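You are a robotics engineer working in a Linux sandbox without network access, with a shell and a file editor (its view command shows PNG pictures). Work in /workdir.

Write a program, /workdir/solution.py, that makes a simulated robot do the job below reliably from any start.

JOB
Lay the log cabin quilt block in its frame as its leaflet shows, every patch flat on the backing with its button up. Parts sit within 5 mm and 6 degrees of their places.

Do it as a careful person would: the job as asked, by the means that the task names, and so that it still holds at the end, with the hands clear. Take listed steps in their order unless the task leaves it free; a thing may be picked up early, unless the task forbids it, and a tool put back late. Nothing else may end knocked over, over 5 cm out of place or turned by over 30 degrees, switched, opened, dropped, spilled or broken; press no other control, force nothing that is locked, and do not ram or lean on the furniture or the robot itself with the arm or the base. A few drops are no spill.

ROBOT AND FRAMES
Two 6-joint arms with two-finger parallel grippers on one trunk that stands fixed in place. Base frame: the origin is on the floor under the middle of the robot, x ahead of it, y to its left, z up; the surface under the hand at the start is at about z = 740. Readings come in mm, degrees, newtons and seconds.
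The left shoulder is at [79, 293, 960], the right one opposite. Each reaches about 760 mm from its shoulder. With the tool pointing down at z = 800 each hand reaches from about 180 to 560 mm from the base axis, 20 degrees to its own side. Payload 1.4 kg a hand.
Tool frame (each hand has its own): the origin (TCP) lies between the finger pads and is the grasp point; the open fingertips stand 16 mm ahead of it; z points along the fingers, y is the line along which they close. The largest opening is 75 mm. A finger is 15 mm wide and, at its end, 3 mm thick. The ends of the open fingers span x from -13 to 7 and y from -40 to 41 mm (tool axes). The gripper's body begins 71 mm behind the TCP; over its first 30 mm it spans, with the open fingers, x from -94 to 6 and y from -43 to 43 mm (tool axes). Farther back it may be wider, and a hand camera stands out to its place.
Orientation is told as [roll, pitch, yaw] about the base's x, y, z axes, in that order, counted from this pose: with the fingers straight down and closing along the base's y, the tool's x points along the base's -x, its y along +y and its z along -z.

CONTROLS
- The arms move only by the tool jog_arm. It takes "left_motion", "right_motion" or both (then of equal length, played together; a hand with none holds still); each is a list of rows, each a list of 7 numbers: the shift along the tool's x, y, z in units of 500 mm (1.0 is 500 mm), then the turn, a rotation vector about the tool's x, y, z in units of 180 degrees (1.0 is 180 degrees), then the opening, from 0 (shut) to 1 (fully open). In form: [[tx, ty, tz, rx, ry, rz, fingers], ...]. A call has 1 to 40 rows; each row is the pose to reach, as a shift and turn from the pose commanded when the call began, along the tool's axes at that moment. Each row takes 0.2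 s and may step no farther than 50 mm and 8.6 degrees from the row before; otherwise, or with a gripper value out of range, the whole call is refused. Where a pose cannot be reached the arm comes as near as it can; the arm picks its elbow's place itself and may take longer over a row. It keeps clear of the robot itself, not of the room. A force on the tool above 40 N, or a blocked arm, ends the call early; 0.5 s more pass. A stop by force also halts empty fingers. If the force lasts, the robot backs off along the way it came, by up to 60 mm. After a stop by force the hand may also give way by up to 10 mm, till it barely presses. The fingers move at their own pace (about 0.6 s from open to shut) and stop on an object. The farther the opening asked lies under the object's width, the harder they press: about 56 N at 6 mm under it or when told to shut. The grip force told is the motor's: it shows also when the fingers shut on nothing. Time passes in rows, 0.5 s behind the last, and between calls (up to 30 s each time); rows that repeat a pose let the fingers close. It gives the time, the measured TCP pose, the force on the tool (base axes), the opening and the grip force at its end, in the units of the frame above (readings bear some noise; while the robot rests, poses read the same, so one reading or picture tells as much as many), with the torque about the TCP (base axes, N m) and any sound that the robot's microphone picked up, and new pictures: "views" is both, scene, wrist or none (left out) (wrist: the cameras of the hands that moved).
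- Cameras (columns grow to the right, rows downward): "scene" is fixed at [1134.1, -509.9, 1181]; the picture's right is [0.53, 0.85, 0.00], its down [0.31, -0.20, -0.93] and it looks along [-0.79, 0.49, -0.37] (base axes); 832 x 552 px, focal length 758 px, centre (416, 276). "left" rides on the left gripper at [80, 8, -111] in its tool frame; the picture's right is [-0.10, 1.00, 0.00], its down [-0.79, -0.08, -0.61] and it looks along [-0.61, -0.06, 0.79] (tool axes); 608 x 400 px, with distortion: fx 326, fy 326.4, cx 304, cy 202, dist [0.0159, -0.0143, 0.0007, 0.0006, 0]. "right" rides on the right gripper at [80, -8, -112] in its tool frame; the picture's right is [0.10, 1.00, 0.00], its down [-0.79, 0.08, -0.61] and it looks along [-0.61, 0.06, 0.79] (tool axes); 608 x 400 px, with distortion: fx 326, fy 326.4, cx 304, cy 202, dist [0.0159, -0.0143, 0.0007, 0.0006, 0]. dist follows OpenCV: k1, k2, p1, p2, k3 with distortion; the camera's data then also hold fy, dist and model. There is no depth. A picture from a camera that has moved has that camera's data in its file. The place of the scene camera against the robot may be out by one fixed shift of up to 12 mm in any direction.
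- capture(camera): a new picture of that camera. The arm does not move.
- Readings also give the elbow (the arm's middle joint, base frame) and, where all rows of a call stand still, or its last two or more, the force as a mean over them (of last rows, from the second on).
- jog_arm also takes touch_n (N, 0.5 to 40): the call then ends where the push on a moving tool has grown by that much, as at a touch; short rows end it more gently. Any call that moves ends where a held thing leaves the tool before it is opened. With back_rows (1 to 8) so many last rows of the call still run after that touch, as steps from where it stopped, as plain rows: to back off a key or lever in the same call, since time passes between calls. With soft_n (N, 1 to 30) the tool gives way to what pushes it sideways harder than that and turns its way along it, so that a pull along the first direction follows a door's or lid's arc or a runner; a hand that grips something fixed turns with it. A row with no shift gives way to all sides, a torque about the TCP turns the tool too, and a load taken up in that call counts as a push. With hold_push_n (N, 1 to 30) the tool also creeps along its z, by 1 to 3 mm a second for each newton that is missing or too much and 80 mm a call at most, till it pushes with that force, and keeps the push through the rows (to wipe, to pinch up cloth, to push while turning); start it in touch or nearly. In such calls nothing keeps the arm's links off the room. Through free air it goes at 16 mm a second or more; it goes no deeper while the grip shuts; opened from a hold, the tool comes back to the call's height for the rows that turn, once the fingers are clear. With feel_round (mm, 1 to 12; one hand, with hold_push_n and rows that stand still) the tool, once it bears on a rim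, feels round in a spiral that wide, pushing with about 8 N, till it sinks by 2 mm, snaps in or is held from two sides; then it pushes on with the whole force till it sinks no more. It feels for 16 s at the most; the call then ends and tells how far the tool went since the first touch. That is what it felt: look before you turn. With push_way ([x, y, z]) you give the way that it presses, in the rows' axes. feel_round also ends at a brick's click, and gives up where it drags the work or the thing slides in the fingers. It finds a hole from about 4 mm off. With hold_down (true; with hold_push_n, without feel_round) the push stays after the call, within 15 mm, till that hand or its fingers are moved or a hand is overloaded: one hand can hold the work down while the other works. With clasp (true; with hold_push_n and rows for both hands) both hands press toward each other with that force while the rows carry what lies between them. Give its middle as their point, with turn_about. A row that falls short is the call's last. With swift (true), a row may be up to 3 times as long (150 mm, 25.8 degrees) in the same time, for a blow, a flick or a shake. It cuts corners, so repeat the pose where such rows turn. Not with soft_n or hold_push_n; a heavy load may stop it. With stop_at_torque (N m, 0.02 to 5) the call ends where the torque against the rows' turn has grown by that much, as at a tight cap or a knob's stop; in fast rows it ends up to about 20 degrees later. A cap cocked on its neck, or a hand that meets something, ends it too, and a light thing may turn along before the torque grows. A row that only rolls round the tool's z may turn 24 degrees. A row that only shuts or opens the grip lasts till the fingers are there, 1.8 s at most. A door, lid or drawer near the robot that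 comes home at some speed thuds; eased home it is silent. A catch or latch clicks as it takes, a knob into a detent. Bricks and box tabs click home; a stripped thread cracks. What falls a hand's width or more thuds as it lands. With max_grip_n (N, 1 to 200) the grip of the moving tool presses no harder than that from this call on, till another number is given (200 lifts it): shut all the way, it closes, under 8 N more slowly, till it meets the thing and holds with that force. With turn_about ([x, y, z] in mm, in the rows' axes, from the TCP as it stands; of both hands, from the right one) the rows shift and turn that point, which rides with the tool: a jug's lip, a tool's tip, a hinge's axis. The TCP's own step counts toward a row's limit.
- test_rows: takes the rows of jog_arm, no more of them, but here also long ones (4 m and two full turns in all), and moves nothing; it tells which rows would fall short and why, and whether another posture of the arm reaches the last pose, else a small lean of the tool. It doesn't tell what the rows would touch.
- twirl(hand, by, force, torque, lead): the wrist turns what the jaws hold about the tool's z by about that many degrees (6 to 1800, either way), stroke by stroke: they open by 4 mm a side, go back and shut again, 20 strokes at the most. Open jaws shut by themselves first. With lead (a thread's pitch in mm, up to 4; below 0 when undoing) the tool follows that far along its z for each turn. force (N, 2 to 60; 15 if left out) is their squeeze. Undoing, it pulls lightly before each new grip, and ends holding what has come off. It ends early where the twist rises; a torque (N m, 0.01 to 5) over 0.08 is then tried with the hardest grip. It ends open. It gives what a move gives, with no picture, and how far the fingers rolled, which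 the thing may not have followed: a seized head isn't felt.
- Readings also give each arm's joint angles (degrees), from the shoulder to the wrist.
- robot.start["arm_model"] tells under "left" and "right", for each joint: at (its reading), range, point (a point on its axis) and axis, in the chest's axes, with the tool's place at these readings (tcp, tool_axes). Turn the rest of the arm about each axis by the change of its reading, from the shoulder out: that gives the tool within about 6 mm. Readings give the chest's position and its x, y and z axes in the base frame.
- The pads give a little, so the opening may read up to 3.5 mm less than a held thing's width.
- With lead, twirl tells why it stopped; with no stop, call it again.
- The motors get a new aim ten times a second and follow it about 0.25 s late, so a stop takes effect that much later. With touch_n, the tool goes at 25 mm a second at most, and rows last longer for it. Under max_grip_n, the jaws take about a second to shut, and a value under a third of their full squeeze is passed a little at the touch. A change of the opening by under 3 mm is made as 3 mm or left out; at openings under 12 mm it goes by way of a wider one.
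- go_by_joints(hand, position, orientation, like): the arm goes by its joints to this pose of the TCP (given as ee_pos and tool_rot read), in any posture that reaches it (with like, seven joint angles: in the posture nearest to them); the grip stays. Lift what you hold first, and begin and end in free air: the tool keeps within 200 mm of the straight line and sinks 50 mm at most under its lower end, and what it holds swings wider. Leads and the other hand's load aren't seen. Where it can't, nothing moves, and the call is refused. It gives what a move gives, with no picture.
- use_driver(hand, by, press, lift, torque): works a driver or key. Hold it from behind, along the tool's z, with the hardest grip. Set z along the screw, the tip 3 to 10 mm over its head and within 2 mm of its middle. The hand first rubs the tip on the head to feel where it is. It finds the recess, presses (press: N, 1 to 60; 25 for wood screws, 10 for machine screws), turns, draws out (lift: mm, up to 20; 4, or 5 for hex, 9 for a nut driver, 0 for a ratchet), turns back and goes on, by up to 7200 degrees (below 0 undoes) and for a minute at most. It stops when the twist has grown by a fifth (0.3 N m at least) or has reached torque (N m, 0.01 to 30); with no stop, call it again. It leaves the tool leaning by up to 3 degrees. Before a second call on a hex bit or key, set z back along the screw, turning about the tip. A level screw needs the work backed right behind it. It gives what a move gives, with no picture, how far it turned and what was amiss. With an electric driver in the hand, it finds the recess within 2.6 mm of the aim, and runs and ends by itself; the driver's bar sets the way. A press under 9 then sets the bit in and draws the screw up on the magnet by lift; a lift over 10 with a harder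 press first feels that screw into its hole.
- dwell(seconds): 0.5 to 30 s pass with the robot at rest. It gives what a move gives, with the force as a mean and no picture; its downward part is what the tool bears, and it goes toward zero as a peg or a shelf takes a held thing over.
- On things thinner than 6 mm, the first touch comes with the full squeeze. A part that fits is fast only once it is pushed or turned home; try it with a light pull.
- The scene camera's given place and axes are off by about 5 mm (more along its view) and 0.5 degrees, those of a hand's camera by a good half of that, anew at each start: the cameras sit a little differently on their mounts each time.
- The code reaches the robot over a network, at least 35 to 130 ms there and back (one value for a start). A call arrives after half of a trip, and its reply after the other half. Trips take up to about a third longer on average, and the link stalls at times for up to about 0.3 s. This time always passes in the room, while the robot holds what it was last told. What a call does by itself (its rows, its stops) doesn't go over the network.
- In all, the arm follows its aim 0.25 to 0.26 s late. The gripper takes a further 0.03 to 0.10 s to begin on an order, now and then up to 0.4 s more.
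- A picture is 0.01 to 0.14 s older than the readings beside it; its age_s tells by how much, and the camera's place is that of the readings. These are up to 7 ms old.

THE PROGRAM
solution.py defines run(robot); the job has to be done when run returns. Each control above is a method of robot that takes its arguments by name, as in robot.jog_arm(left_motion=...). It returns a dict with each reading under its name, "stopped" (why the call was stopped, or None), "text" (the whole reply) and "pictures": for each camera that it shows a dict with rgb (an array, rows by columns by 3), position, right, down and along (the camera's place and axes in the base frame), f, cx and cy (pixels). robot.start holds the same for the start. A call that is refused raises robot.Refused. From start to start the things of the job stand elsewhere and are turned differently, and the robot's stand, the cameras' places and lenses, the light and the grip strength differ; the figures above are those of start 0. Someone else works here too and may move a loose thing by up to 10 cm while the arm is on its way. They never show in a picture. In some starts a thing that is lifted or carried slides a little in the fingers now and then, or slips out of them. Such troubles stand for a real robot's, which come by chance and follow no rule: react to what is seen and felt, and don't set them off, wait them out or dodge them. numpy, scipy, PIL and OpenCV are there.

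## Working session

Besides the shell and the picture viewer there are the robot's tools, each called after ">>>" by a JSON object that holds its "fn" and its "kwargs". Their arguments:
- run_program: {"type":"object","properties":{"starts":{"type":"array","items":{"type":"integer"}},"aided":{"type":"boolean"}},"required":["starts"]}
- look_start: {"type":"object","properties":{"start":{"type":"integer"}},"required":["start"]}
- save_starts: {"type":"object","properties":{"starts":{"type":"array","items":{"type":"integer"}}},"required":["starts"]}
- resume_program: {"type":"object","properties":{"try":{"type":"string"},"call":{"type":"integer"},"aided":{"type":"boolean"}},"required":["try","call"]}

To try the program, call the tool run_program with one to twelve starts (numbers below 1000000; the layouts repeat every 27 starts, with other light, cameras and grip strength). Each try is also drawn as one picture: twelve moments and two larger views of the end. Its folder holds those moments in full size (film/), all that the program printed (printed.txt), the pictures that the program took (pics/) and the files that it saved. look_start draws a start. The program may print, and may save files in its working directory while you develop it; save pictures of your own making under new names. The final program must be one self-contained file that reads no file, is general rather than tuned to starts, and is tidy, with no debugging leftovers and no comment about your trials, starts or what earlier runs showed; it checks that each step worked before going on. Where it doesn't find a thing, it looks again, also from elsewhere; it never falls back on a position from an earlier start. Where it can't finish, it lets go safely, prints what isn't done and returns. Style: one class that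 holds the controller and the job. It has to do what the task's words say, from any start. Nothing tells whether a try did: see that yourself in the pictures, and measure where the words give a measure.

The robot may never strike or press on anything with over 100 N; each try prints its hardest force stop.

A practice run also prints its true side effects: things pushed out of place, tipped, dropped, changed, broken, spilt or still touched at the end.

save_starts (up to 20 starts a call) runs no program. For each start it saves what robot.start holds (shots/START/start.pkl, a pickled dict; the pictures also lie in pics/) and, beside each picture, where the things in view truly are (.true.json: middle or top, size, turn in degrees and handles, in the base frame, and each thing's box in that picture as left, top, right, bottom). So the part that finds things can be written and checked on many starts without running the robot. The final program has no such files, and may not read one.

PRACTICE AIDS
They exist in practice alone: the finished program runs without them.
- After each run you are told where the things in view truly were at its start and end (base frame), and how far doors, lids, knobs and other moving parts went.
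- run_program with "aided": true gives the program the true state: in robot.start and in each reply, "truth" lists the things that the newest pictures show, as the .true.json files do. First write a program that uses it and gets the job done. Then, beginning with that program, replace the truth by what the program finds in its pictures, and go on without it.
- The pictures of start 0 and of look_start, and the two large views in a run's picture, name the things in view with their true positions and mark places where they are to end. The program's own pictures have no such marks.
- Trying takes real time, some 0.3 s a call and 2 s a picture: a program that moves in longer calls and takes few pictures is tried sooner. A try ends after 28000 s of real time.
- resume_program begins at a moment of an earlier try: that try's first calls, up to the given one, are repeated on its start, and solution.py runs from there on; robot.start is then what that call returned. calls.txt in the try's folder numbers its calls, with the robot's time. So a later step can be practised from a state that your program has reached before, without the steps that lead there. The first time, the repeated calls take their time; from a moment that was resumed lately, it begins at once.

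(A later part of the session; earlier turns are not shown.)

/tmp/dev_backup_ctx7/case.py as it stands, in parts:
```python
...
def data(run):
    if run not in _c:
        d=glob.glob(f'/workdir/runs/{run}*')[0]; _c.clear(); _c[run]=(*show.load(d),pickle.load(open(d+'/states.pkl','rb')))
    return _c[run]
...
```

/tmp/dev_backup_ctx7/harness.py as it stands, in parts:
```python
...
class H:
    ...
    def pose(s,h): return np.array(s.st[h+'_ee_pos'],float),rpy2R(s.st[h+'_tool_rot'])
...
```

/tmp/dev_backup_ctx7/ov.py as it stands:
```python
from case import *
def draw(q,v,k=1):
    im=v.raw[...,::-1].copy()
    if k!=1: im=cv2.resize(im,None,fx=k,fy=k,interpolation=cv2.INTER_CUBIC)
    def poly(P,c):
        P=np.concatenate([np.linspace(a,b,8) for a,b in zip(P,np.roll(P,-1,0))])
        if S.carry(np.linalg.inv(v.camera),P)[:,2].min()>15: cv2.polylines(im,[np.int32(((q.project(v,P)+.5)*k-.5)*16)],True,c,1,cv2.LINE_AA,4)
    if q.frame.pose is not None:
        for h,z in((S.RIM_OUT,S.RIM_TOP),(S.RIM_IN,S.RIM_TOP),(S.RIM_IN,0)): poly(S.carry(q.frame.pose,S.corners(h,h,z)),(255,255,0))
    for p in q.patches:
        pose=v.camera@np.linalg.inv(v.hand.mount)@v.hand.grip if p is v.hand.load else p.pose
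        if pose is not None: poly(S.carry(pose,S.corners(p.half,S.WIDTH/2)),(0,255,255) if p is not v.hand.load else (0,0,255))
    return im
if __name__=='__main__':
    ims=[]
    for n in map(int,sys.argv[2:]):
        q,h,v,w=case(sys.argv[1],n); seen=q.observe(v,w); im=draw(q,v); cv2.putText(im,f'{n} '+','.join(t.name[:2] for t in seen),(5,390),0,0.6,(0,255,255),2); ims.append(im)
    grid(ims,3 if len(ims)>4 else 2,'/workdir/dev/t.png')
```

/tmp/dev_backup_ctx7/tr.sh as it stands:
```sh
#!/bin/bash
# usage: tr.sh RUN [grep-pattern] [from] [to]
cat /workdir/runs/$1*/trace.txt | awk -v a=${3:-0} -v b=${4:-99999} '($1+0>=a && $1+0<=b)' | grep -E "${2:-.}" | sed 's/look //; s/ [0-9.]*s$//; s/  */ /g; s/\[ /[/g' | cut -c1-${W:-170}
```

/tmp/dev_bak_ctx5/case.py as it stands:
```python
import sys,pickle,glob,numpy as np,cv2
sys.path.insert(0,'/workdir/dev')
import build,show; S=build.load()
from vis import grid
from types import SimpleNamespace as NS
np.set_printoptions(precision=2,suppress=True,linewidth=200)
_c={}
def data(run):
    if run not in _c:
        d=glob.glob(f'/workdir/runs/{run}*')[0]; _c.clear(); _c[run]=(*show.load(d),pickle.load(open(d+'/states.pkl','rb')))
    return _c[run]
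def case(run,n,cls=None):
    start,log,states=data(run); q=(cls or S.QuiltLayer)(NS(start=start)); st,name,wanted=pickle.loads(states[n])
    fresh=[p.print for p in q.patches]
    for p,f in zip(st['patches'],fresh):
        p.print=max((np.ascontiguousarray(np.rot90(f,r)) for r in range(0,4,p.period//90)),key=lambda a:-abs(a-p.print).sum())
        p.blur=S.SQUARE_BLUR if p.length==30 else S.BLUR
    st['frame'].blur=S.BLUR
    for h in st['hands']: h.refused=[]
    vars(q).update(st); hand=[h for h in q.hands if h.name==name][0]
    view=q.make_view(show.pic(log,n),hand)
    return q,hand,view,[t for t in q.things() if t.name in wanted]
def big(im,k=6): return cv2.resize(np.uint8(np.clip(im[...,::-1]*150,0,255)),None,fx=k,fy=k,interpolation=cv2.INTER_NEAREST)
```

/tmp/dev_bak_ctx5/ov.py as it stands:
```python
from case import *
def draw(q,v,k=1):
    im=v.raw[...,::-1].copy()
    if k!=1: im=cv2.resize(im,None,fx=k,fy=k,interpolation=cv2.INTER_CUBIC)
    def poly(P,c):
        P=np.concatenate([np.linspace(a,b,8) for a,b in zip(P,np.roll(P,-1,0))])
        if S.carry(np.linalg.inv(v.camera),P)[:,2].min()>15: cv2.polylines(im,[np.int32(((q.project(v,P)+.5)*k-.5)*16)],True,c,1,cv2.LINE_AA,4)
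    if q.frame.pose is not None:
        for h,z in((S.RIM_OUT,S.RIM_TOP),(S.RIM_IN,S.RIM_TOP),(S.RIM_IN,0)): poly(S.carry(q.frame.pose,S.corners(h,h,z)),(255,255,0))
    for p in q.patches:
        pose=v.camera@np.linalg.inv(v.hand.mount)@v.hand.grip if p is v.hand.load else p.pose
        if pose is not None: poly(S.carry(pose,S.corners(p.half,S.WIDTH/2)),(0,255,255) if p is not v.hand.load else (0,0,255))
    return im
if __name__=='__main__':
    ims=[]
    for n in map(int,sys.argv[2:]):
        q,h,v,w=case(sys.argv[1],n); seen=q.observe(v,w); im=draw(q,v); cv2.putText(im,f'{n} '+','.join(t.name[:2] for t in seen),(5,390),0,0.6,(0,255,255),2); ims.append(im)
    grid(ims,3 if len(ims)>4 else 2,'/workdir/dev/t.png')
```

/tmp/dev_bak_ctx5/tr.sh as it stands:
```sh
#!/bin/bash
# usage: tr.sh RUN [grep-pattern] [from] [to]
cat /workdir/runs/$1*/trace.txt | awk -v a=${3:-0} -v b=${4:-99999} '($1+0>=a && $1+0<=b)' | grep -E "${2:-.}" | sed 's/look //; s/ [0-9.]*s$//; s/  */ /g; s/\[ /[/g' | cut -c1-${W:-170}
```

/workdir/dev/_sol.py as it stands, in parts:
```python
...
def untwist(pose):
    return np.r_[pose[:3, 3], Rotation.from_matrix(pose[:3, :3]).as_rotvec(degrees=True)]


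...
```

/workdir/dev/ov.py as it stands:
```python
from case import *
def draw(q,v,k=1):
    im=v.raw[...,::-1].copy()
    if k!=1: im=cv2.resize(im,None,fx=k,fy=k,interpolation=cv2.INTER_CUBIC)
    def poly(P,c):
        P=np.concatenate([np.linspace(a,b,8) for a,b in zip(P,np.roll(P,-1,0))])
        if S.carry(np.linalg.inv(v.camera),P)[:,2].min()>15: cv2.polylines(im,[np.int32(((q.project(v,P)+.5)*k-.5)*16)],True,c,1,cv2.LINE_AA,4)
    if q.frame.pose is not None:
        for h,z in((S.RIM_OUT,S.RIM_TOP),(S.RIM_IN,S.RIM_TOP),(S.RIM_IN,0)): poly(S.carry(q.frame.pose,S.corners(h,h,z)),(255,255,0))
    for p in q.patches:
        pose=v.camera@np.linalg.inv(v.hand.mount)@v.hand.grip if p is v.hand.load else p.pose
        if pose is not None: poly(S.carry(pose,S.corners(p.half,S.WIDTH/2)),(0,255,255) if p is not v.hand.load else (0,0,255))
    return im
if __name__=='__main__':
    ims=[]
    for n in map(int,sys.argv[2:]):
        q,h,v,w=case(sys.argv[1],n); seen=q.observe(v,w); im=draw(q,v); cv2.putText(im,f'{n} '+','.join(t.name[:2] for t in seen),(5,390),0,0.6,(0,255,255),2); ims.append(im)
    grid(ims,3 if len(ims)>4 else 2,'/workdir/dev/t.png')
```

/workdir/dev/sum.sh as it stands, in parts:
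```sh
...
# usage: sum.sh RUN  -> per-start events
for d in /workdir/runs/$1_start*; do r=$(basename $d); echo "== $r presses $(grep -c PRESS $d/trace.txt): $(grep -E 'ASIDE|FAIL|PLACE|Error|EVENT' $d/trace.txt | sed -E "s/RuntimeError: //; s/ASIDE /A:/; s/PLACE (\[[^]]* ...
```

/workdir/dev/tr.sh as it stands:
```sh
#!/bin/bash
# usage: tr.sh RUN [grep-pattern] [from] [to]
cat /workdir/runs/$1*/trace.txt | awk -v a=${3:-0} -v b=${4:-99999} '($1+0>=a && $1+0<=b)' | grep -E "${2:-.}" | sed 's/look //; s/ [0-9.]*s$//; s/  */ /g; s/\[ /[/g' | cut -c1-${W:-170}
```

>>> {"fn": "run_program", "kwargs": {"starts": [2007,2013,2001,2002,2021,2012,2015,2009,2006,2004,2023,2010]}}

```text
start 2007: the program ran to its end; ended at 749 s after 313 calls; force stops 0; side effects: none; picture: runs/032_start2007/film.png
truly, at the start (base frame, mm): quilt block frame middle [677.0, 82.0, 749.0], turned -94.0 degrees; square patch middle [293.0, 72.0, 753.0], turned -171.0 degrees; square patch middle [364.0, 110.0, 753.0], turned 5.0 degrees; strip patch middle [522.0, 202.0, 753.0], turned -71.0 degrees; strip patch middle [306.0, 228.0, 753.0], turned 6.0 degrees; strip patch middle [259.0, 334.0, 753.0], turned -131.0 degrees; strip patch middle [634.0, -159.0, 753.0], turned 98.0 degrees; strip patch middle [368.0, -17.0, 753.0], turned 0.0 degrees; strip patch middle [479.0, 4.0, 753.0], turned -129.0 degrees; strip patch middle [383.0, -135.0, 753.0], turned 69.0 degrees; quilt block leaflet middle [529.0, 381.0, 873.0], turned 0.0 degrees
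truly, at the end (base frame, mm): quilt block frame middle [430.0, 33.0, 749.0], turned -93.0 degrees; square patch middle [430.0, 33.0, 761.0], turned -94.0 degrees; square patch middle [433.0, 63.0, 761.0], turned 176.0 degrees; strip patch middle [461.0, 47.0, 761.0], turned 176.0 degrees; strip patch middle [443.0, 3.0, 761.0], turned -94.0 degrees; strip patch middle [401.0, 36.0, 761.0], turned 176.0 degrees; strip patch middle [435.0, 93.0, 761.0], turned 87.0 degrees; strip patch middle [491.0, 44.0, 761.0], turned 176.0 degrees; strip patch middle [442.0, -28.0, 761.0], turned 86.0 degrees; strip patch middle [371.0, 36.0, 761.0], turned 176.0 degrees; quilt block leaflet middle [529.0, 381.0, 873.0], turned 0.0 degrees
Trying again: the yellow patch was not where expected.
The block is laid.
313 calls 901 s

start 2013: the program ran to its end; ended at 3714 s after 1396 calls; force stops 0; side effects: none; picture: runs/032_start2013/film.png
truly, at the start (base frame, mm): quilt block frame middle [578.0, -105.0, 749.0], turned 99.0 degrees; square patch middle [547.0, 31.0, 753.0], turned 164.0 degrees; square patch middle [465.0, 105.0, 753.0], turned 123.0 degrees; strip patch middle [180.0, 152.0, 753.0], turned -123.0 degrees; strip patch middle [284.0, -123.0, 753.0], turned 162.0 degrees; strip patch middle [199.0, 23.0, 753.0], turned -137.0 degrees; strip patch middle [370.0, -99.0, 753.0], turned 26.0 degrees; strip patch middle [294.0, -14.0, 753.0], turned 1.0 degrees; strip patch middle [343.0, 64.0, 753.0], turned 1.0 degrees; strip patch middle [339.0, -208.0, 753.0], turned -83.0 degrees; quilt block leaflet middle [491.0, 270.0, 873.0], turned 1.0 degrees
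truly, at the end (base frame, mm): quilt block frame middle [359.0, -260.0, 749.0], turned 99.0 degrees; square patch middle [359.0, -259.0, 761.0], turned -81.0 degrees; square patch middle [355.0, -230.0, 761.0], turned 99.0 degrees; strip patch middle [386.0, -240.0, 761.0], turned -171.0 degrees; strip patch middle [378.0, -286.0, 761.0], turned 99.0 degrees; strip patch middle [330.0, -263.0, 761.0], turned -171.0 degrees; strip patch middle [351.0, -200.0, 761.0], turned 99.0 degrees; strip patch middle [416.0, -235.0, 761.0], turned 8.0 degrees; strip patch middle [383.0, -315.0, 761.0], turned 98.0 degrees; strip patch middle [299.0, -264.0, 766.0], turned 9.0 degrees; quilt block leaflet middle [491.0, 270.0, 873.0], turned 1.0 degrees
Trying again: the yellow patch was not where expected.
Trying again: the yellow patch is out of this grip's reach.
Trying again: the right arm fell short (out of reach).
Trying again: the right arm fell short (out of reach).
Trying again: the white patch was not where expected.
Trying again: the fingers missed the blue patch.
Trying again: the purple patch does not go into its place.
Trying again: the purple patch does not go into its place.
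Trying again: the purple patch does not go into its place.
Trying again: the purple patch does not go into its place.
Trying again: the purple patch does not go into its place.
Trying again: the purple patch does not go into its place.
Trying again: the purple patch does not go into its place.
Trying again: the purple patch does not go into its place.
Trying again: the purple patch does not go into its place.
Trying again: the purple patch does not go into its place.
Trying again: the purple patch does not go into its place.
Not done: the patches do not stay in their places. Not in place when last seen: no patch.
1396 calls 3770 s

start 2001: the simulator could not run this start; take another

start 2002: the program ran to its end; ended at 677 s after 289 calls; force stops 0; side effects: none; picture: runs/032_start2002/film.png
truly, at the start (base frame, mm): quilt block frame middle [740.0, 128.0, 749.0], turned 69.0 degrees; square patch middle [529.0, -17.0, 753.0], turned 97.0 degrees; square patch middle [362.0, 137.0, 753.0], turned -66.0 degrees; strip patch middle [365.0, 224.0, 753.0], turned 13.0 degrees; strip patch middle [313.0, 59.0, 753.0], turned -10.0 degrees; strip patch middle [473.0, 137.0, 753.0], turned -7.0 degrees; strip patch middle [724.0, -93.0, 753.0], turned 58.0 degrees; strip patch middle [433.0, 17.0, 753.0], turned 97.0 degrees; strip patch middle [377.0, -154.0, 753.0], turned -6.0 degrees; strip patch middle [539.0, 136.0, 753.0], turned 176.0 degrees; quilt block leaflet middle [595.0, 374.0, 873.0], turned 0.0 degrees
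truly, at the end (base frame, mm): quilt block frame middle [485.0, 146.0, 749.0], turned 69.0 degrees; square patch middle [485.0, 146.0, 761.0], turned 158.0 degrees; square patch middle [458.0, 157.0, 761.0], turned -112.0 degrees; strip patch middle [482.0, 179.0, 761.0], turned 68.0 degrees; strip patch middle [518.0, 149.0, 761.0], turned 158.0 degrees; strip patch middle [474.0, 118.0, 761.0], turned -111.0 degrees; strip patch middle [430.0, 168.0, 761.0], turned 158.0 degrees; strip patch middle [493.0, 207.0, 761.0], turned -112.0 degrees; strip patch middle [546.0, 139.0, 761.0], turned -22.0 degrees; strip patch middle [463.0, 91.0, 761.0], turned 69.0 degrees; quilt block leaflet middle [595.0, 374.0, 873.0], turned 0.0 degrees
Trying again: the frame is out of this grip's reach.
The block is laid.
289 calls 778 s

start 2021: the program ran to its end; ended at 701 s after 282 calls; force stops 0; side effects: none; picture: runs/032_start2021/film.png
truly, at the start (base frame, mm): quilt block frame middle [397.0, -129.0, 749.0], turned 132.0 degrees; square patch middle [267.0, 60.0, 753.0], turned 173.0 degrees; square patch middle [562.0, -199.0, 753.0], turned -152.0 degrees; strip patch middle [469.0, 232.0, 753.0], turned -160.0 degrees; strip patch middle [580.0, 277.0, 753.0], turned -78.0 degrees; strip patch middle [334.0, 272.0, 753.0], turned 95.0 degrees; strip patch middle [417.0, 47.0, 753.0], turned -90.0 degrees; strip patch middle [596.0, 175.0, 753.0], turned -26.0 degrees; strip patch middle [472.0, 111.0, 753.0], turned 96.0 degrees; strip patch middle [575.0, 54.0, 753.0], turned -93.0 degrees; thread guide bar middle [458.0, -370.0, 746.0], turned -90.0 degrees; cone stand base middle [587.0, -385.0, 748.0], turned -90.0 degrees
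truly, at the end (base frame, mm): quilt block frame middle [397.0, -129.0, 749.0], turned 132.0 degrees; square patch middle [397.0, -128.0, 761.0], turned 132.0 degrees; square patch middle [377.0, -106.0, 761.0], turned -138.0 degrees; strip patch middle [409.0, -97.0, 761.0], turned -138.0 degrees; strip patch middle [428.0, -140.0, 761.0], turned -48.0 degrees; strip patch middle [374.0, -148.0, 761.0], turned 42.0 degrees; strip patch middle [357.0, -83.0, 761.0], turned -48.0 degrees; strip patch middle [431.0, -77.0, 761.0], turned -138.0 degrees; strip patch middle [448.0, -163.0, 761.0], turned 132.0 degrees; strip patch middle [353.0, -168.0, 761.0], turned -138.0 degrees; thread guide bar middle [458.0, -370.0, 746.0], turned -90.0 degrees; spool pin middle [490.0, -550.0, 796.0], turned -90.0 degrees; mast thumb nut middle [445.0, -495.0, 747.0], turned -90.0 degrees; spool pin middle [535.0, -550.0, 796.0], turned -90.0 degrees; cone stand base middle [587.0, -385.0, 748.0], turned -90.0 degrees; spool pin middle [580.0, -550.0, 796.0], turned -90.0 degrees
Trying again: the yellow patch is out of this grip's reach.
The block is laid.
282 calls 780 s

start 2012: the program ran to its end; ended at 639 s after 281 calls; force stops 0; side effects: none; picture: runs/032_start2012/film.png
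truly, at the start (base frame, mm): quilt block frame middle [747.0, -150.0, 749.0], turned -63.0 degrees; square patch middle [531.0, -172.0, 753.0], turned -15.0 degrees; square patch middle [423.0, -121.0, 753.0], turned -49.0 degrees; strip patch middle [309.0, -32.0, 753.0], turned -104.0 degrees; strip patch middle [495.0, -265.0, 753.0], turned -21.0 degrees; strip patch middle [399.0, -29.0, 753.0], turned -4.0 degrees; strip patch middle [365.0, -250.0, 753.0], turned -27.0 degrees; strip patch middle [625.0, -349.0, 753.0], turned 82.0 degrees; strip patch middle [513.0, -76.0, 753.0], turned -6.0 degrees; strip patch middle [574.0, -45.0, 753.0], turned -2.0 degrees; quilt block leaflet middle [657.0, 158.0, 873.0], turned 3.0 degrees
truly, at the end (base frame, mm): quilt block frame middle [440.0, -293.0, 749.0], turned -61.0 degrees; square patch middle [439.0, -292.0, 761.0], turned -61.0 degrees; square patch middle [424.0, -267.0, 761.0], turned 29.0 degrees; strip patch middle [457.0, -265.0, 761.0], turned -151.0 degrees; strip patch middle [466.0, -311.0, 761.0], turned -61.0 degrees; strip patch middle [413.0, -307.0, 761.0], turned 29.0 degrees; strip patch middle [410.0, -240.0, 761.0], turned -61.0 degrees; strip patch middle [484.0, -250.0, 761.0], turned -151.0 degrees; strip patch middle [481.0, -337.0, 761.0], turned -61.0 degrees; strip patch middle [387.0, -322.0, 761.0], turned -150.0 degrees
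Trying again: the frame is out of this grip's reach.
The block is laid.
281 calls 718 s

start 2015: the program ran to its end; ended at 638 s after 255 calls; force stops 0; side effects: none; picture: runs/032_start2015/film.png
truly, at the start (base frame, mm): quilt block frame middle [710.0, -121.0, 749.0], turned 176.0 degrees; square patch middle [415.0, 24.0, 753.0], turned 101.0 degrees; square patch middle [304.0, 56.0, 753.0], turned 118.0 degrees; strip patch middle [369.0, -190.0, 753.0], turned -96.0 degrees; strip patch middle [602.0, 63.0, 753.0], turned 81.0 degrees; strip patch middle [476.0, -193.0, 753.0], turned -133.0 degrees; strip patch middle [453.0, -66.0, 753.0], turned 1.0 degrees; strip patch middle [241.0, -55.0, 753.0], turned -9.0 degrees; strip patch middle [410.0, 128.0, 753.0], turned 70.0 degrees; strip patch middle [521.0, 43.0, 753.0], turned 11.0 degrees; quilt block leaflet middle [528.0, 281.0, 873.0], turned -1.0 degrees
truly, at the end (base frame, mm): quilt block frame middle [504.0, -265.0, 749.0], turned 175.0 degrees; square patch middle [504.0, -264.0, 761.0], turned 85.0 degrees; square patch middle [475.0, -262.0, 761.0], turned 85.0 degrees; strip patch middle [492.0, -234.0, 761.0], turned -95.0 degrees; strip patch middle [535.0, -252.0, 761.0], turned -5.0 degrees; strip patch middle [502.0, -294.0, 761.0], turned -95.0 degrees; strip patch middle [444.0, -259.0, 761.0], turned -5.0 degrees; strip patch middle [494.0, -203.0, 761.0], turned 85.0 degrees; strip patch middle [565.0, -254.0, 761.0], turned -5.0 degrees; strip patch middle [499.0, -324.0, 761.0], turned 85.0 degrees; quilt block leaflet middle [528.0, 281.0, 873.0], turned -1.0 degrees
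Trying again: the yellow patch was not where expected.
The block is laid.
255 calls 742 s

start 2009: the program ran to its end; ended at 1118 s after 489 calls; force stops 0; side effects: none; picture: runs/032_start2009/film.png
truly, at the start (base frame, mm): quilt block frame middle [709.0, -20.0, 749.0], turned 111.0 degrees; square patch middle [683.0, 152.0, 753.0], turned 153.0 degrees; square patch middle [304.0, -172.0, 753.0], turned -132.0 degrees; strip patch middle [344.0, -33.0, 753.0], turned -127.0 degrees; strip patch middle [416.0, -187.0, 753.0], turned 89.0 degrees; strip patch middle [325.0, 62.0, 753.0], turned 65.0 degrees; strip patch middle [515.0, 19.0, 753.0], turned -64.0 degrees; strip patch middle [428.0, 3.0, 753.0], turned -3.0 degrees; strip patch middle [319.0, 197.0, 753.0], turned -33.0 degrees; strip patch middle [472.0, 113.0, 753.0], turned -96.0 degrees; quilt block leaflet middle [629.0, 294.0, 873.0], turned 3.0 degrees
truly, at the end (base frame, mm): quilt block frame middle [460.0, -194.0, 749.0], turned 124.0 degrees; square patch middle [460.0, -194.0, 761.0], turned -56.0 degrees; square patch middle [443.0, -169.0, 761.0], turned 124.0 degrees; strip patch middle [476.0, -165.0, 761.0], turned -146.0 degrees; strip patch middle [489.0, -210.0, 761.0], turned 124.0 degrees; strip patch middle [435.0, -210.0, 761.0], turned 34.0 degrees; strip patch middle [426.0, -144.0, 761.0], turned 124.0 degrees; strip patch middle [501.0, -147.0, 761.0], turned 34.0 degrees; strip patch middle [506.0, -234.0, 761.0], turned -56.0 degrees; strip patch middle [410.0, -227.0, 761.0], turned 34.0 degrees; quilt block leaflet middle [629.0, 294.0, 873.0], turned 3.0 degrees
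The block is laid.
489 calls 1189 s

start 2006: the program ran to its end; ended at 583 s after 247 calls; force stops 0; side effects: none; picture: runs/032_start2006/film.png
truly, at the start (base frame, mm): quilt block frame middle [624.0, 65.0, 749.0], turned 14.0 degrees; square patch middle [190.0, -106.0, 753.0], turned 161.0 degrees; square patch middle [232.0, 254.0, 753.0], turned 109.0 degrees; strip patch middle [234.0, -204.0, 753.0], turned 135.0 degrees; strip patch middle [224.0, 70.0, 753.0], turned 80.0 degrees; strip patch middle [568.0, -145.0, 753.0], turned -64.0 degrees; strip patch middle [305.0, 152.0, 753.0], turned -10.0 degrees; strip patch middle [347.0, 12.0, 753.0], turned 7.0 degrees; strip patch middle [416.0, -225.0, 753.0], turned 103.0 degrees; strip patch middle [430.0, 77.0, 753.0], turned 24.0 degrees; quilt block leaflet middle [575.0, 292.0, 873.0], turned 0.0 degrees
truly, at the end (base frame, mm): quilt block frame middle [380.0, -67.0, 749.0], turned 16.0 degrees; square patch middle [380.0, -67.0, 761.0], turned -164.0 degrees; square patch middle [372.0, -38.0, 761.0], turned -164.0 degrees; strip patch middle [404.0, -44.0, 761.0], turned -164.0 degrees; strip patch middle [403.0, -91.0, 761.0], turned 106.0 degrees; strip patch middle [352.0, -75.0, 761.0], turned -164.0 degrees; strip patch middle [364.0, -9.0, 761.0], turned -74.0 degrees; strip patch middle [434.0, -35.0, 761.0], turned 16.0 degrees; strip patch middle [412.0, -119.0, 761.0], turned 106.0 degrees; strip patch middle [324.0, -84.0, 761.0], turned -164.0 degrees; quilt block leaflet middle [575.0, 292.0, 873.0], turned 0.0 degrees
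Trying again: the purple patch slipped from the fingers.
The block is laid.
247 calls 690 s

start 2004: the program ran to its end; ended at 685 s after 284 calls; force stops 0; side effects: none; picture: runs/032_start2004/film.png
truly, at the start (base frame, mm): quilt block frame middle [679.0, 65.0, 749.0], turned -160.0 degrees; square patch middle [522.0, -67.0, 753.0], turned 65.0 degrees; square patch middle [436.0, -77.0, 753.0], turned -70.0 degrees; strip patch middle [338.0, -82.0, 753.0], turned -36.0 degrees; strip patch middle [506.0, -153.0, 753.0], turned 16.0 degrees; strip patch middle [342.0, 113.0, 753.0], turned -4.0 degrees; strip patch middle [255.0, 147.0, 753.0], turned 53.0 degrees; strip patch middle [405.0, 12.0, 753.0], turned -102.0 degrees; strip patch middle [450.0, 141.0, 753.0], turned 2.0 degrees; strip patch middle [518.0, 117.0, 753.0], turned 9.0 degrees; quilt block leaflet middle [574.0, 328.0, 873.0], turned -1.0 degrees
truly, at the end (base frame, mm): quilt block frame middle [488.0, -231.0, 749.0], turned -175.0 degrees; square patch middle [488.0, -230.0, 761.0], turned -85.0 degrees; square patch middle [486.0, -201.0, 761.0], turned 95.0 degrees; strip patch middle [516.0, -213.0, 761.0], turned 5.0 degrees; strip patch middle [505.0, -259.0, 761.0], turned -85.0 degrees; strip patch middle [459.0, -232.0, 761.0], turned -175.0 degrees; strip patch middle [484.0, -170.0, 761.0], turned -85.0 degrees; strip patch middle [547.0, -210.0, 761.0], turned -175.0 degrees; strip patch middle [508.0, -289.0, 761.0], turned 95.0 degrees; strip patch middle [429.0, -236.0, 761.0], turned -176.0 degrees; quilt block leaflet middle [574.0, 328.0, 873.0], turned -1.0 degrees
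The block is laid.
284 calls 781 s

start 2023: the program ran to its end; ended at 751 s after 301 calls; force stops 0; side effects: none; picture: runs/032_start2023/film.png
truly, at the start (base frame, mm): quilt block frame middle [658.0, -38.0, 749.0], turned 172.0 degrees; square patch middle [498.0, -161.0, 753.0], turned 146.0 degrees; square patch middle [244.0, -105.0, 753.0], turned 133.0 degrees; strip patch middle [593.0, -196.0, 753.0], turned 144.0 degrees; strip patch middle [437.0, -49.0, 753.0], turned 127.0 degrees; strip patch middle [400.0, -268.0, 753.0], turned -146.0 degrees; strip patch middle [293.0, 92.0, 753.0], turned 62.0 degrees; strip patch middle [329.0, -34.0, 753.0], turned -12.0 degrees; strip patch middle [187.0, 137.0, 753.0], turned 178.0 degrees; strip patch middle [473.0, 79.0, 753.0], turned -146.0 degrees; quilt block leaflet middle [525.0, 275.0, 873.0], turned 1.0 degrees
truly, at the end (base frame, mm): quilt block frame middle [413.0, -30.0, 749.0], turned 171.0 degrees; square patch middle [413.0, -29.0, 761.0], turned -9.0 degrees; square patch middle [384.0, -25.0, 761.0], turned -99.0 degrees; strip patch middle [403.0, 2.0, 761.0], turned -99.0 degrees; strip patch middle [444.0, -19.0, 761.0], turned 171.0 degrees; strip patch middle [408.0, -59.0, 761.0], turned -99.0 degrees; strip patch middle [354.0, -19.0, 761.0], turned -9.0 degrees; strip patch middle [407.0, 32.0, 761.0], turned 81.0 degrees; strip patch middle [475.0, -24.0, 761.0], turned 171.0 degrees; strip patch middle [403.0, -89.0, 761.0], turned -99.0 degrees; quilt block leaflet middle [525.0, 275.0, 873.0], turned 1.0 degrees
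Trying again: the fingers missed the pink patch.
Trying again: the yellow patch is out of this grip's reach.
The block is laid.
301 calls 894 s

start 2010: the program ran to its end; ended at 644 s after 272 calls; force stops 0; side effects: none; picture: runs/032_start2010/film.png
truly, at the start (base frame, mm): quilt block frame middle [640.0, -143.0, 749.0], turned 2.0 degrees; square patch middle [304.0, -153.0, 753.0], turned -69.0 degrees; square patch middle [270.0, 113.0, 753.0], turned 171.0 degrees; strip patch middle [478.0, -217.0, 753.0], turned -98.0 degrees; strip patch middle [332.0, 44.0, 753.0], turned -110.0 degrees; strip patch middle [434.0, 59.0, 753.0], turned -110.0 degrees; strip patch middle [441.0, -72.0, 753.0], turned 4.0 degrees; strip patch middle [286.0, -89.0, 753.0], turned -101.0 degrees; strip patch middle [666.0, 45.0, 753.0], turned -34.0 degrees; strip patch middle [535.0, 63.0, 753.0], turned 8.0 degrees; quilt block leaflet middle [552.0, 274.0, 873.0], turned 0.0 degrees
truly, at the end (base frame, mm): quilt block frame middle [382.0, -278.0, 749.0], turned 2.0 degrees; square patch middle [382.0, -278.0, 761.0], turned -178.0 degrees; square patch middle [381.0, -249.0, 761.0], turned -88.0 degrees; strip patch middle [411.0, -262.0, 761.0], turned -178.0 degrees; strip patch middle [399.0, -307.0, 761.0], turned -88.0 degrees; strip patch middle [353.0, -279.0, 761.0], turned 2.0 degrees; strip patch middle [381.0, -218.0, 761.0], turned 92.0 degrees; strip patch middle [442.0, -260.0, 761.0], turned -178.0 degrees; strip patch middle [400.0, -338.0, 761.0], turned -88.0 degrees; strip patch middle [323.0, -280.0, 761.0], turned -177.0 degrees; quilt block leaflet middle [552.0, 274.0, 873.0], turned 0.0 degrees
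The block is laid.
272 calls 749 s
```

```bash
cd /workdir; cd dev; ./tr.sh 032_start2013 'LAY|ASIDE|FAIL|PLACE' | cut -c1-75 | sed 's/RuntimeError: //; s/ patch//' | tr '\n' ';' | cut -c1-3500; echo; ./tr.sh 032_start2013 'block' | awk 'NR>=7 && NR<=22' | cut -c1-175
```

```text
35 PLACE [360. -270.] 5.159054364851234;35 ASIDE purple;50 ASIDE pink;77 ASIDE red;91 LAY red right tilt 0 yaw -130;109 ASIDE yellow;113 FAIL the yellow was not where expected ['set_aside';118 LAY yellow right tilt 20 yaw 40;120 FAIL the yellow is out of this grip's reach ['lay',;122 ASIDE yellow;144 LAY yellow right tilt 0 yaw 60;162 ASIDE white;165 FAIL the right arm fell short (out of reach) ['set_aside';167 ASIDE white;170 FAIL the right arm fell short (out of reach) ['set_aside';172 ASIDE white;175 FAIL the white was not where expected ['set_aside',;181 ASIDE white;199 LAY white right tilt 10 yaw -160;217 LAY teal right tilt 5 yaw -10;235 LAY blue right tilt 10 yaw -120;241 FAIL the fingers missed the blue ['lay', 'lay', 'pi;248 LAY blue right tilt 10 yaw -120;266 LAY pink right tilt 0 yaw 80;285 LAY cream right tilt 5 yaw 50;303 LAY green right tilt 0 yaw 60;321 LAY purple right tilt 10 yaw -90;351 ASIDE purple;367 LAY purple right tilt 5 yaw 90;398 FAIL the purple does not go into its place ['lay', ;405 LAY purple right tilt 0 yaw 90;436 FAIL the purple does not go into its place ['lay', ;443 LAY purple right tilt 5 yaw -40;466 ASIDE purple;482 LAY purple right tilt 5 yaw 90;513 FAIL the purple does not go into its place ['lay', ;520 LAY purple right tilt 0 yaw -50;550 ASIDE purple;566 LAY purple right tilt 5 yaw 90;597 FAIL the purple does not go into its place ['lay', ;604 LAY purple right tilt 5 yaw 90;632 ASIDE purple;648 LAY purple right tilt 5 yaw 90;671 ASIDE purple;687 LAY purple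 right tilt 5 yaw 90;718 FAIL the purple does not go into its place ['lay', ;725 LAY purple right tilt 5 yaw 120;756 ASIDE purple;772 LAY purple right tilt 5 yaw 90;803 FAIL the purple does not go into its place ['lay', ;810 LAY purple right tilt 0 yaw -30;831 ASIDE purple;847 LAY purple right tilt 5 yaw 90;878 FAIL the purple does not go into its place ['lay', ;885 LAY purple right tilt 0 yaw 110;916 FAIL the purple does not go into its place ['lay', ;923 LAY purple right tilt 5 yaw -30;946 ASIDE purple;962 LAY purple right tilt 5 yaw 90;993 FAIL the purple does not go into its place ['lay', ;1000 LAY purple right tilt 5 yaw -50;1021 ASIDE purple;1037 LAY purple right tilt 5 yaw 90;1074 ASIDE purple;1090 LAY purple right tilt 5 yaw 90;1113 ASIDE purple;1129 LAY purple right tilt 5 yaw 90;1162 FAIL the purple does not go into its place ['lay',;1169 LAY purple right tilt 5 yaw 50;1200 FAIL the purple does not go into its place ['lay',;1207 LAY purple right tilt 5 yaw 90;1237 ASIDE purple;1253 LAY purple right tilt 5 yaw 90;1276 ASIDE purple;1292 LAY purple right tilt 5 yaw 90;1315 ASIDE purple;1331 LAY purple right tilt 5 yaw 90;1361 ASIDE purple;1377 LAY purple right tilt 5 yaw 90;

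172 block re[0.2 1. 1.2] ye[0.2 1.8 -0.3] 
181 block re[0.1 1. 1.5] ye[0.2 1.7 -0.3] 
199 block re[0.1 0.9 1.1] ye[0.2 1.7 -0.1] 
217 block re[-4.6 1. 0.1] ye[-4.3 1.6 0.6] wh[-3.8 5.9 0.2] 
235 block re[-4.7 3.5 0.6] ye[-4.3 2.7 1.5] wh[-3.7 5.8 0.2] te[-2.3 3.5 0.8] 
248 block re[-4.9 3.5 0.7] ye[-4.5 2.7 1.3] wh[-3.9 5.8 0.3] te[-2.5 3.6 0.9] 
266 block re[-2.9 3.3 0.1] ye[-2.7 2.6 1.5] wh[-3. 5.7 0.4] te[-2.5 3.5 0.8] bl[-3.5 2.5 -0.2] 
285 block re[-2.8 0.6 0.4] ye[-2.6 0.2 1.6] wh[-2.5 0.3 0.6] te[-2.5 0.4 0.2] bl[-3.2 -0.5 0.3] pi[-4.2 0.4 0.1] 
303 block re[-2.7 0.7 0.4] ye[-2.5 0.6 1.4] wh[-2.4 0.5 0.8] te[-2.4 0.6 0.3] bl[-3.1 -0.4 0.4] pi[-4.2 0.5 0.1] cr[0.2 0.7 0.1] 
321 block re[-2.6 0.9 -0. ] ye[-2.3 0.6 1.7] wh[-2.3 0.7 0.5] te[-2.4 0.9 -0.3] bl[-3.1 1.1 -0.1] pi[-4. 0.8 -0.2] cr[0.3 0.7 0.1] gr[-4.2 1.3 -0.5] 
351 block re[-2. 1.1 1. ] ye[-2.3 0.7 1.7] wh[-2.3 1.3 1.1] te[-1.7 1.3 0.8] bl[-1.5 0.8 1. ] pi[-2.4 0.8 -0. ] cr[-1.4 0.9 0.1] gr[1. 1.2 -0.1] pu[-1.4 4.2 1.1] ['purple
367 block re[-0.4 0.9 0.8] ye[-0.4 0.7 1.8] wh[-0.6 1. 0.9] te[-0.2 1.1 0.7] bl[0.2 0.7 0.8] pi[-0.6 0.6 -0.1] cr[0.2 0.5 0.2] gr[1.2 1.1 -0.2] 
405 block re[0.3 1. 0.4] ye[0.4 0.7 1.3] wh[0.1 1. 0.6] te[0.3 1.1 0.6] bl[0.8 0.9 0.4] pi[0.1 0.7 -0.2] cr[0.2 0.7 0.4] gr[0.3 0.9 -0. ] 
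443 block re[0.1 1. 0.6] ye[0.2 1. 1.5] wh[-0.1 1.1 0.4] te[0.1 1.1 0.5] bl[0.6 0.9 0.4] pi[0. 0.8 -0.2] cr[0.1 0.7 -0. ] gr[0.5 0.5 0.5] 
466 block re[-1.2 1.1 0.5] ye[-1.3 0.6 2. ] wh[-1.4 1.2 0.7] te[-1.1 1.2 0.6] bl[-0.7 1. 0.6] pi[-1.5 0.9 -0. ] cr[-1.4 0.9 0.2] gr[1.1 0.3 0.6] pu[-1.7 5.3 1. ] ['purple
482 block re[0.3 1. 0.4] ye[0.5 0.7 2. ] wh[0.2 1. 0.6] te[0.4 1.1 0.4] bl[0.9 0.9 0.3] pi[0.2 0.7 -0.2] cr[0.2 0.6 0.2] gr[1.1 0.3 0.5] 
```

```bash
cd /workdir && for d in runs/032_*; do [ -f $d/trace.txt ] && awk -v d=${d#runs/0??_start} '/ LAY /{if(n>1)print d,c0,p,s; c0=$1; p=$3; n=0; s=""} /PRESS/{n++; w=1; next} w&&/cell/{match($0,/cell\[[^]]*\]/); c=substr($0,RSTART+5,RLENGTH-6); split(c,a," "); s=s" ("a[1]" "a[2]" z"a[3]" r"a[4]" p"a[5]")"; w=0} END{if(n>1)print d,c0,p,s}' $d/trace.txt; done | cut -c1-210 | head -24
```

```text
2002 230 cream  (2.4 -3. z10.3 r-0.5 p-0.3) (-0.2 -3.7 z1.7 r-0.5 p0.4)
2009 179 cream  (4.6 -1.7 z9.3 r-1.5 p0.1) (4.3 -1.8 z9.3 r-2.2 p-0.1) (1.3 -3.4 z-0.5 r-0.5 p-0.1)
2009 411 cream  (3.1 -1.4 z9.5 r-1.7 p-0.1) (0.8 -0.3 z0.6 r-0.3 p0.3)
2012 200 pink  (-0.9 3. z9.9 r2.2 p-0.3) (1.2 1.5 z1.5 r0.9 p-1.1)
2013 321 purple  (-4. 5.1 z10.3 r1.3 p-0.3) (-3.5 5.1 z10.2 r3.1 p-0.7) (-3.7 4.3 z6.5 r0.4 p-2.8)
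2013 367 purple  (-3.4 3.8 z10.1 r1.3 p-0.4) (-2.8 3.5 z10.2 r1.6 p-0.4) (-3.2 4. z10.2 r1.9 p-0.4) (0. 3.5 z6.9 r1.1 p-3.1) (-0.5 5.4 z9.1 r1.3 p-1.9) (0. 5.6 z7.6 r1.5 p-3.1)
2013 405 purple  (-2. 3.7 z9.3 r0.8 p-1.3) (-0.4 4.4 z7.1 r0.6 p-2.7) (-1.9 5.1 z8.5 r1.5 p-1.5) (0.1 4.9 z6.6 r1.1 p-2.8) (-1.2 5.7 z8.4 r1.4 p-1.8) (0.1 6.1 z6.8 r1.5 p-2.9)
2013 443 purple  (-0.4 3.5 z6.7 r-0.4 p-2.2) (-0.2 2.9 z4.9 r-1.1 p-4.)
2013 482 purple  (-3.7 3.8 z10. r1.8 p-0.2) (-3.7 3.8 z10.1 r2.1 p-0.1) (-0.4 3.1 z7.5 r1.9 p-2.4) (-0.1 3.3 z7.1 r2.7 p-3.) (-4.2 5.2 z10. r2.4 p-0.4) (-3.5 5.3 z10.2 r3.9 p-0.5)
2013 520 purple  (-4.6 4.3 z10. r2.2 p-0.3) (-4.2 3.9 z10.2 r0.6 p-0.1) (-1.2 3.5 z6.7 r0.8 p-2.6) (-1.2 3.7 z6.3 r-1. p-3.1)
2013 566 purple  (-1.7 3.9 z8.7 r0.7 p-1.2) (-0.4 4. z7.6 r1.5 p-2.1) (-1.2 4.8 z8.5 r1.2 p-1.6) (-0.1 4.8 z7.2 r1. p-2.5) (-0. 4.9 z7.8 r1.4 p-2.3) (0.3 5.4 z8.1 r1.5 p-2.4)
2013 604 purple  (-3.6 3.5 z9.9 r1.8 p-0.3) (-3.6 3.5 z10.1 r1.9 p-0.2) (0.4 3.6 z6.3 r2.4 p-3.8)
2013 648 purple  (-0. 3.3 z7.3 r2.2 p-2.6) (0.2 3.8 z6.3 r0.8 p-3.2)
2013 687 purple  (-4.2 3.5 z10. r1.5 p-0.3) (-3.9 3.6 z10.1 r2.1 p-0.3) (-1. 4. z8.2 r1.3 p-1.8) (0.1 4.3 z7.4 r2.4 p-2.6) (-1. 4.2 z8.2 r2. p-1.7) (-0.4 4.7 z8. r2.5 p-1.9)
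2013 725 purple  (-3.7 4.1 z9.6 r1.4 p-0.4) (-3.6 4.1 z9.8 r2.1 p-0.4) (-0.7 3.9 z7.4 r1.2 p-2.1) (0.3 3.6 z6.3 r1. p-3.)
2013 772 purple  (-0.6 4.4 z7.9 r1.6 p-1.9) (0.3 3.8 z6.9 r2.7 p-3.1) (-3.9 5.7 z9.8 r1.7 p-0.4) (-3.4 5.6 z10.1 r2.6 p-0.4) (-0.5 4.6 z8.2 r1.9 p-2.) (-0. 5.1 z7.7 r3.2 p-2.4)
2013 847 purple  (-0.6 3.5 z7.9 r1.6 p-2.1) (0.1 3.6 z7. r2.9 p-2.9) (-1.3 4.2 z8.2 r1.3 p-1.6) (-0.6 4.7 z7.8 r2.3 p-2.1) (0.1 3.7 z7. r2.7 p-2.7) (-0. 4. z7. r1.7 p-2.6)
2013 885 purple  (-0.2 3.9 z7.2 r0. p-2.) (-0.2 4.6 z7.1 r0.5 p-2.1) (-0.3 6. z7.6 r0.8 p-2.1) (0.3 6.2 z6.7 r1. p-2.8) (-1.1 5.1 z8.2 r1.4 p-1.7) (0.2 5.2 z7.1 r1.5 p-2.5)
2013 923 purple  (0.4 4.3 z6.5 r-0.4 p-2.4) (0.5 3.6 z4.8 r-1.9 p-4.)
2013 962 purple  (-1.8 3.4 z9. r1.1 p-1.) (-0. 3.6 z7.3 r0.9 p-2.5) (-1.2 4.5 z8.5 r1.6 p-1.7) (-0.2 4.4 z7.5 r1.1 p-2.4) (0. 5.3 z9.1 r1.3 p-1.9) (0.5 5.6 z7.6 r1.3 p-2.9)
2013 1037 purple  (-0.7 4. z7.9 r1.4 p-1.8) (-0.1 4.1 z7.1 r2.8 p-2.9) (-1.7 5.2 z8.3 r1.4 p-1.2) (-0.6 5.2 z7.6 r2.6 p-2.2) (0.2 4.1 z6.7 r2.6 p-3.) (0.1 4.7 z5.7 r1. p-3.3)
2013 1090 purple  (-0.5 3.5 z7.9 r1.7 p-2.) (0.2 3.8 z6.1 r1.6 p-3.5)
2013 1129 purple  (-0.5 3.7 z8. r2.1 p-2.) (-0. 4.1 z6.9 r1.6 p-3.1) (0.3 4.8 z7.8 r0.9 p-2.4) (0.2 5.3 z6.8 r0.7 p-3.2) (-1.2 4.1 z8. r1.9 p-1.7) (-0.7 4.6 z8.1 r2.3 p-1.7)
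2013 1169 purple  (-5. 2.7 z10.3 r2.2 p-0.5) (-4.8 2.2 z10.2 r2.2 p-0.3) (-1.2 4.8 z8.8 r1.3 p-2.2) (-0.1 6.3 z6.7 r3. p-4.3) (-0.4 5.4 z7.1 r2.4 p-3.9) (-0.3 6.5 z7.2 r2.9 p-4.)
```

```bash
cd /workdir/dev; ./tr.sh 032_start2013 . 321 398 | grep -v block | sed 's/ op[0-9.]*//' | cut -c1-150 | head -48
```

```text
321 r [349 -249 864] e[2.5 -0.2 1.9] re,ye,wh,te,bl,pi,cr,gr,fr frame[359.9 -261.8] 5.8
321 LAY purple patch right tilt 10 yaw -90
323 r [624 -295 824] e[-0.9 -0. 3.7] pu,fr purple patch@[2. -1.1 72.1]
325 r [625 -299 789] e[-0.1 -0.1 3.5] pu purple patch@[3.6 4.2 37.3]
327 r [619 -300 780] e[-0.6 -0.2 3.4] pu purple patch@[7. -1.8 28.7]
331 r [615 -295 823] e[-0.2 -0.3 3.7] pu,fr held[5.3 -1. 20.1] 
333 r [305 -250 823] e[1.9 -0.2 2.4] pu,te,gr,fr held[5.3 -1. 20.2] cell[-2.5 18.8 43.9 6.1 -0.7 1. ]
335 r [303 -264 799] e[1.2 -0.2 2. ] pu,re,bl,pi,gr,fr held[5.3 -1. 20.2] cell[-7.9 5.6 19.3 6.4 -0.9 0.1]
335 PRESS 3
337 r [308 -264 790] e[2.9 -0.2 1.9] pu,re,bl,pi,gr,fr held[5.3 -1.1 20.1] cell[-4. 5.1 10.3 1.3 -0.3 0.1]
337 PRESS 3
339 r [309 -264 790] e[3.1 -0.3 2. ] pu,re,bl,pi,gr,fr held[5.8 -1. 19.9] cell[-3.5 5.1 10.2 3.1 -0.7 0.2]
342 r [307 -264 799] e[2.1 -0.2 1.7] pu,re,bl,pi,gr,fr held[5.9 -1. 19.9] cell[-6.7 4.5 20. 6.8 -0.6 -0.2]
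342 PRESS 3
344 r [312 -264 786] e[2.2 -0.2 1.8] pu,re,bl,pi,gr,fr held[5.9 -0.8 19.9] cell[-3.7 4.3 6.5 0.4 -2.8 0.4]
349 r [354 -252 865] e[2.4 0. 1.9] re,ye,wh,te,bl,pi,cr,gr,fr frame[360.4 -260.6] 6.0
351 r [282 -251 862] e[2.3 0. 1.8] re,ye,wh,te,bl,pi,cr,fr,pu purple patch@[-39.8 -18.4 86.9]
351 ASIDE purple patch
353 r [301 -266 840] e[2.1 -0.2 1.8] re,ye,wh,bl,pi,cr,gr,fr,pu purple patch@[-8.3 -5.7 72.4]
355 r [302 -264 804] e[2.1 -0.3 1.7] wh,bl,gr,fr,pu purple patch@[-3.6 -3.8 36. ]
359 r [299 -262 841] e[1.7 -0.4 1.7] pu,te,gr,fr held[-2.6 -1. 18.3] cell[-2.6 8.3 61.2 0.6 -4.8 1.6]
361 r [351 -115 830] e[1.7 -0.4 1.7] pu held[-2.6 -1. 18.4] 
365 r [350 -112 828] e[0.3 -0.4 2.1] pu purple patch@[-3.2 -2. 75. ]
367 r [348 -252 865] e[2.1 -0.1 1.8] re,ye,wh,te,bl,pi,cr,gr,pu,fr frame[360. -261.9] 5.8
367 LAY purple patch right tilt 5 yaw 90
369 r [356 -116 826] e[0.6 -0.3 2.1] pu purple patch@[-9. 4.4 72.1]
371 r [347 -110 791] e[0.5 -0.4 2.3] pu purple patch@[1.1 -2.9 38.3]
375 r [345 -108 829] e[0.5 -0.4 2.3] pu held[3. -1. 18.7] 
377 r [304 -264 824] e[1.4 -0.4 2. ] pu,re,gr,fr held[3. -1. 18.8] cell[-3.7 4.8 44.7 6.6 -0.6 0.8]
379 r [303 -266 800] e[1.9 -0.1 1.8] pu,re,pi,gr,fr held[3. -1. 18.8] cell[-4.6 3.1 21.4 7.1 -0.9 0.3]
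379 PRESS 3
381 r [305 -265 790] e[2.5 -0.4 1.9] pu,bl,pi,gr,fr held[3. -1.1 18.7] cell[-3.4 3.8 10.1 1.3 -0.4 -0. ]
381 PRESS 3
383 r [305 -265 790] e[2.8 -0.5 1.9] pu,bl,pi,gr,fr held[3. -1.1 18.7] cell[-2.8 3.5 10.2 1.6 -0.4 -0.2]
386 r [306 -264 800] e[2. -0.4 1.9] pu,re,bl,pi,gr,fr held[3. -1. 18.7] cell[-2. 4.2 20.6 7. -0.7 0.3]
386 PRESS 3
388 r [305 -264 790] e[2.7 -0.5 1.9] pu,bl,pi,gr,fr held[3. -1.1 18.7] cell[-3.2 4. 10.2 1.9 -0.4 0.4]
388 PRESS 3
390 r [308 -265 786] e[2.6 -0.3 2. ] pu,bl,pi,gr,fr held[3. -1. 18.7] cell[0. 3.5 6.9 1.1 -3.1 1. ]
393 r [305 -263 799] e[2. -0.2 2. ] pu,re,bl,gr,fr held[3. -1. 18.7] cell[-2. 5.5 19.9 6.7 -1. 0.6]
393 PRESS 3
395 r [308 -263 789] e[3. -0.1 2.1] pu,bl,pi,gr,fr held[3. -1. 18.7] cell[-0.5 5.4 9.1 1.3 -1.9 0.5]
395 PRESS 3
397 r [308 -262 787] e[2.8 -0.1 2.1] pu,bl,pi,gr,fr held[3. -1. 18.6] cell[0. 5.6 7.6 1.5 -3.1 0.8]
398 FAIL RuntimeError: the purple patch does not go into its place ['lay', 'lay']
398 RECOVER
```

```bash
cd /workdir/dev; python ov.py 032_start2013 335 337 381 383 >/dev/null 2>&1; echo $?; python - <<'EOF'
from case import *
start,log,states=data('032_start2013')
print([n for n in sorted(states) if 321<=n<=400])
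EOF
```

```text
0
[321, 323, 325, 327, 331, 333, 335, 337, 339, 342, 344, 349, 351, 353, 355, 359, 361, 365, 367, 369, 371, 375, 377, 379, 381, 383, 386, 388, 390, 393, 395, 397, 400]
```

```bash
cd /workdir/dev; cat > t_cmd.py <<'EOF'
from case import *
run=sys.argv[1]; start,log,states=data(run)
for n in map(int,sys.argv[2:]):
    st,name,w=pickle.loads(states[n]); h=[h for h in st['hands'] if h.name==name][0]
    print(n,'read-cmd',(h.reading-h.command)[:3,3],'rot',S.untwist(h.reading@np.linalg.inv(h.command))[3:],'cmd',h.command[:3,3],'frame',st['frame'].pose[:2,3],'J',log[n-1][2][name+'_joint angles'])
EOF
python t_cmd.py 032_start2013 333 335 337 342 377 379 381 386 393 395
```

```text
333 read-cmd [-1.13  4.36  0.89] rot [0.72 0.19 0.62] cmd [ 306.53 -254.06  816.71] frame [ 361.74 -249.13] J [10.0, 28.3, 0.0, 112.2, 52.5, 88.4, 2.9]
335 read-cmd [-1.3   4.96  1.43] rot [ 1.02 -0.11  0.48] cmd [ 303.9  -268.66  792.87] frame [ 359.19 -264.09] J [7.4, 31.4, 0.0, 114.3, 48.1, 88.7, 0.9]
337 read-cmd [-4.29  4.4  16.52] rot [0.45 1.37 0.35] cmd [ 311.99 -268.1   768.58] frame [ 360.31 -263.96] J [7.6, 29.1, 0.0, 118.5, 41.1, 89.1, 0.9]
342 read-cmd [-1.41  4.4   1.78] rot [ 0.73 -0.08  0.3 ] cmd [ 308.31 -268.6   792.52] frame [ 363.42 -264.04] J [7.7, 31.2, 0.0, 114.0, 47.7, 89.3, 0.4]
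377 read-cmd [-0.62  2.06  0.79] rot [0.52 0.26 0.78] cmd [ 304.32 -266.56  819.11] frame [ 360.01 -261.93] J [7.5, 23.9, 0.0, 116.7, 48.7, 88.9, 0.2]
379 read-cmd [-2.29  3.53  1.4 ] rot [0.63 0.21 0.39] cmd [ 305.39 -269.03  794.7 ] frame [ 361.03 -264.43] J [7.2, 27.7, 0.0, 118.0, 44.2, 88.8, 0.2]
381 read-cmd [-4.09  2.41 17.34] rot [0.55 1.25 0.01] cmd [ 308.69 -267.81  768.06] frame [ 361.02 -263.43] J [7.4, 24.5, 0.0, 124.3, 35.3, 89.1, 0.8]
386 read-cmd [-1.82  3.39  1.86] rot [ 0.6  -0.06  0.46] cmd [ 307.32 -267.89  793.34] frame [ 363.16 -263.02] J [7.4, 27.8, 0.0, 117.9, 43.7, 88.8, 0.2]
393 read-cmd [-1.89  4.65  1.03] rot [ 1.09 -0.02  0.17] cmd [ 307.29 -267.85  793.37] frame [ 363.13 -262.92] J [7.5, 27.9, 0.0, 118.0, 43.5, 88.7, 0.5]
395 read-cmd [-5.08  5.   16.02] rot [1.55 1.41 0.8 ] cmd [ 312.78 -267.7   767.78] frame [ 361.14 -263.87] J [7.2, 25.2, 0.0, 123.6, 35.1, 88.1, 0.3]
```

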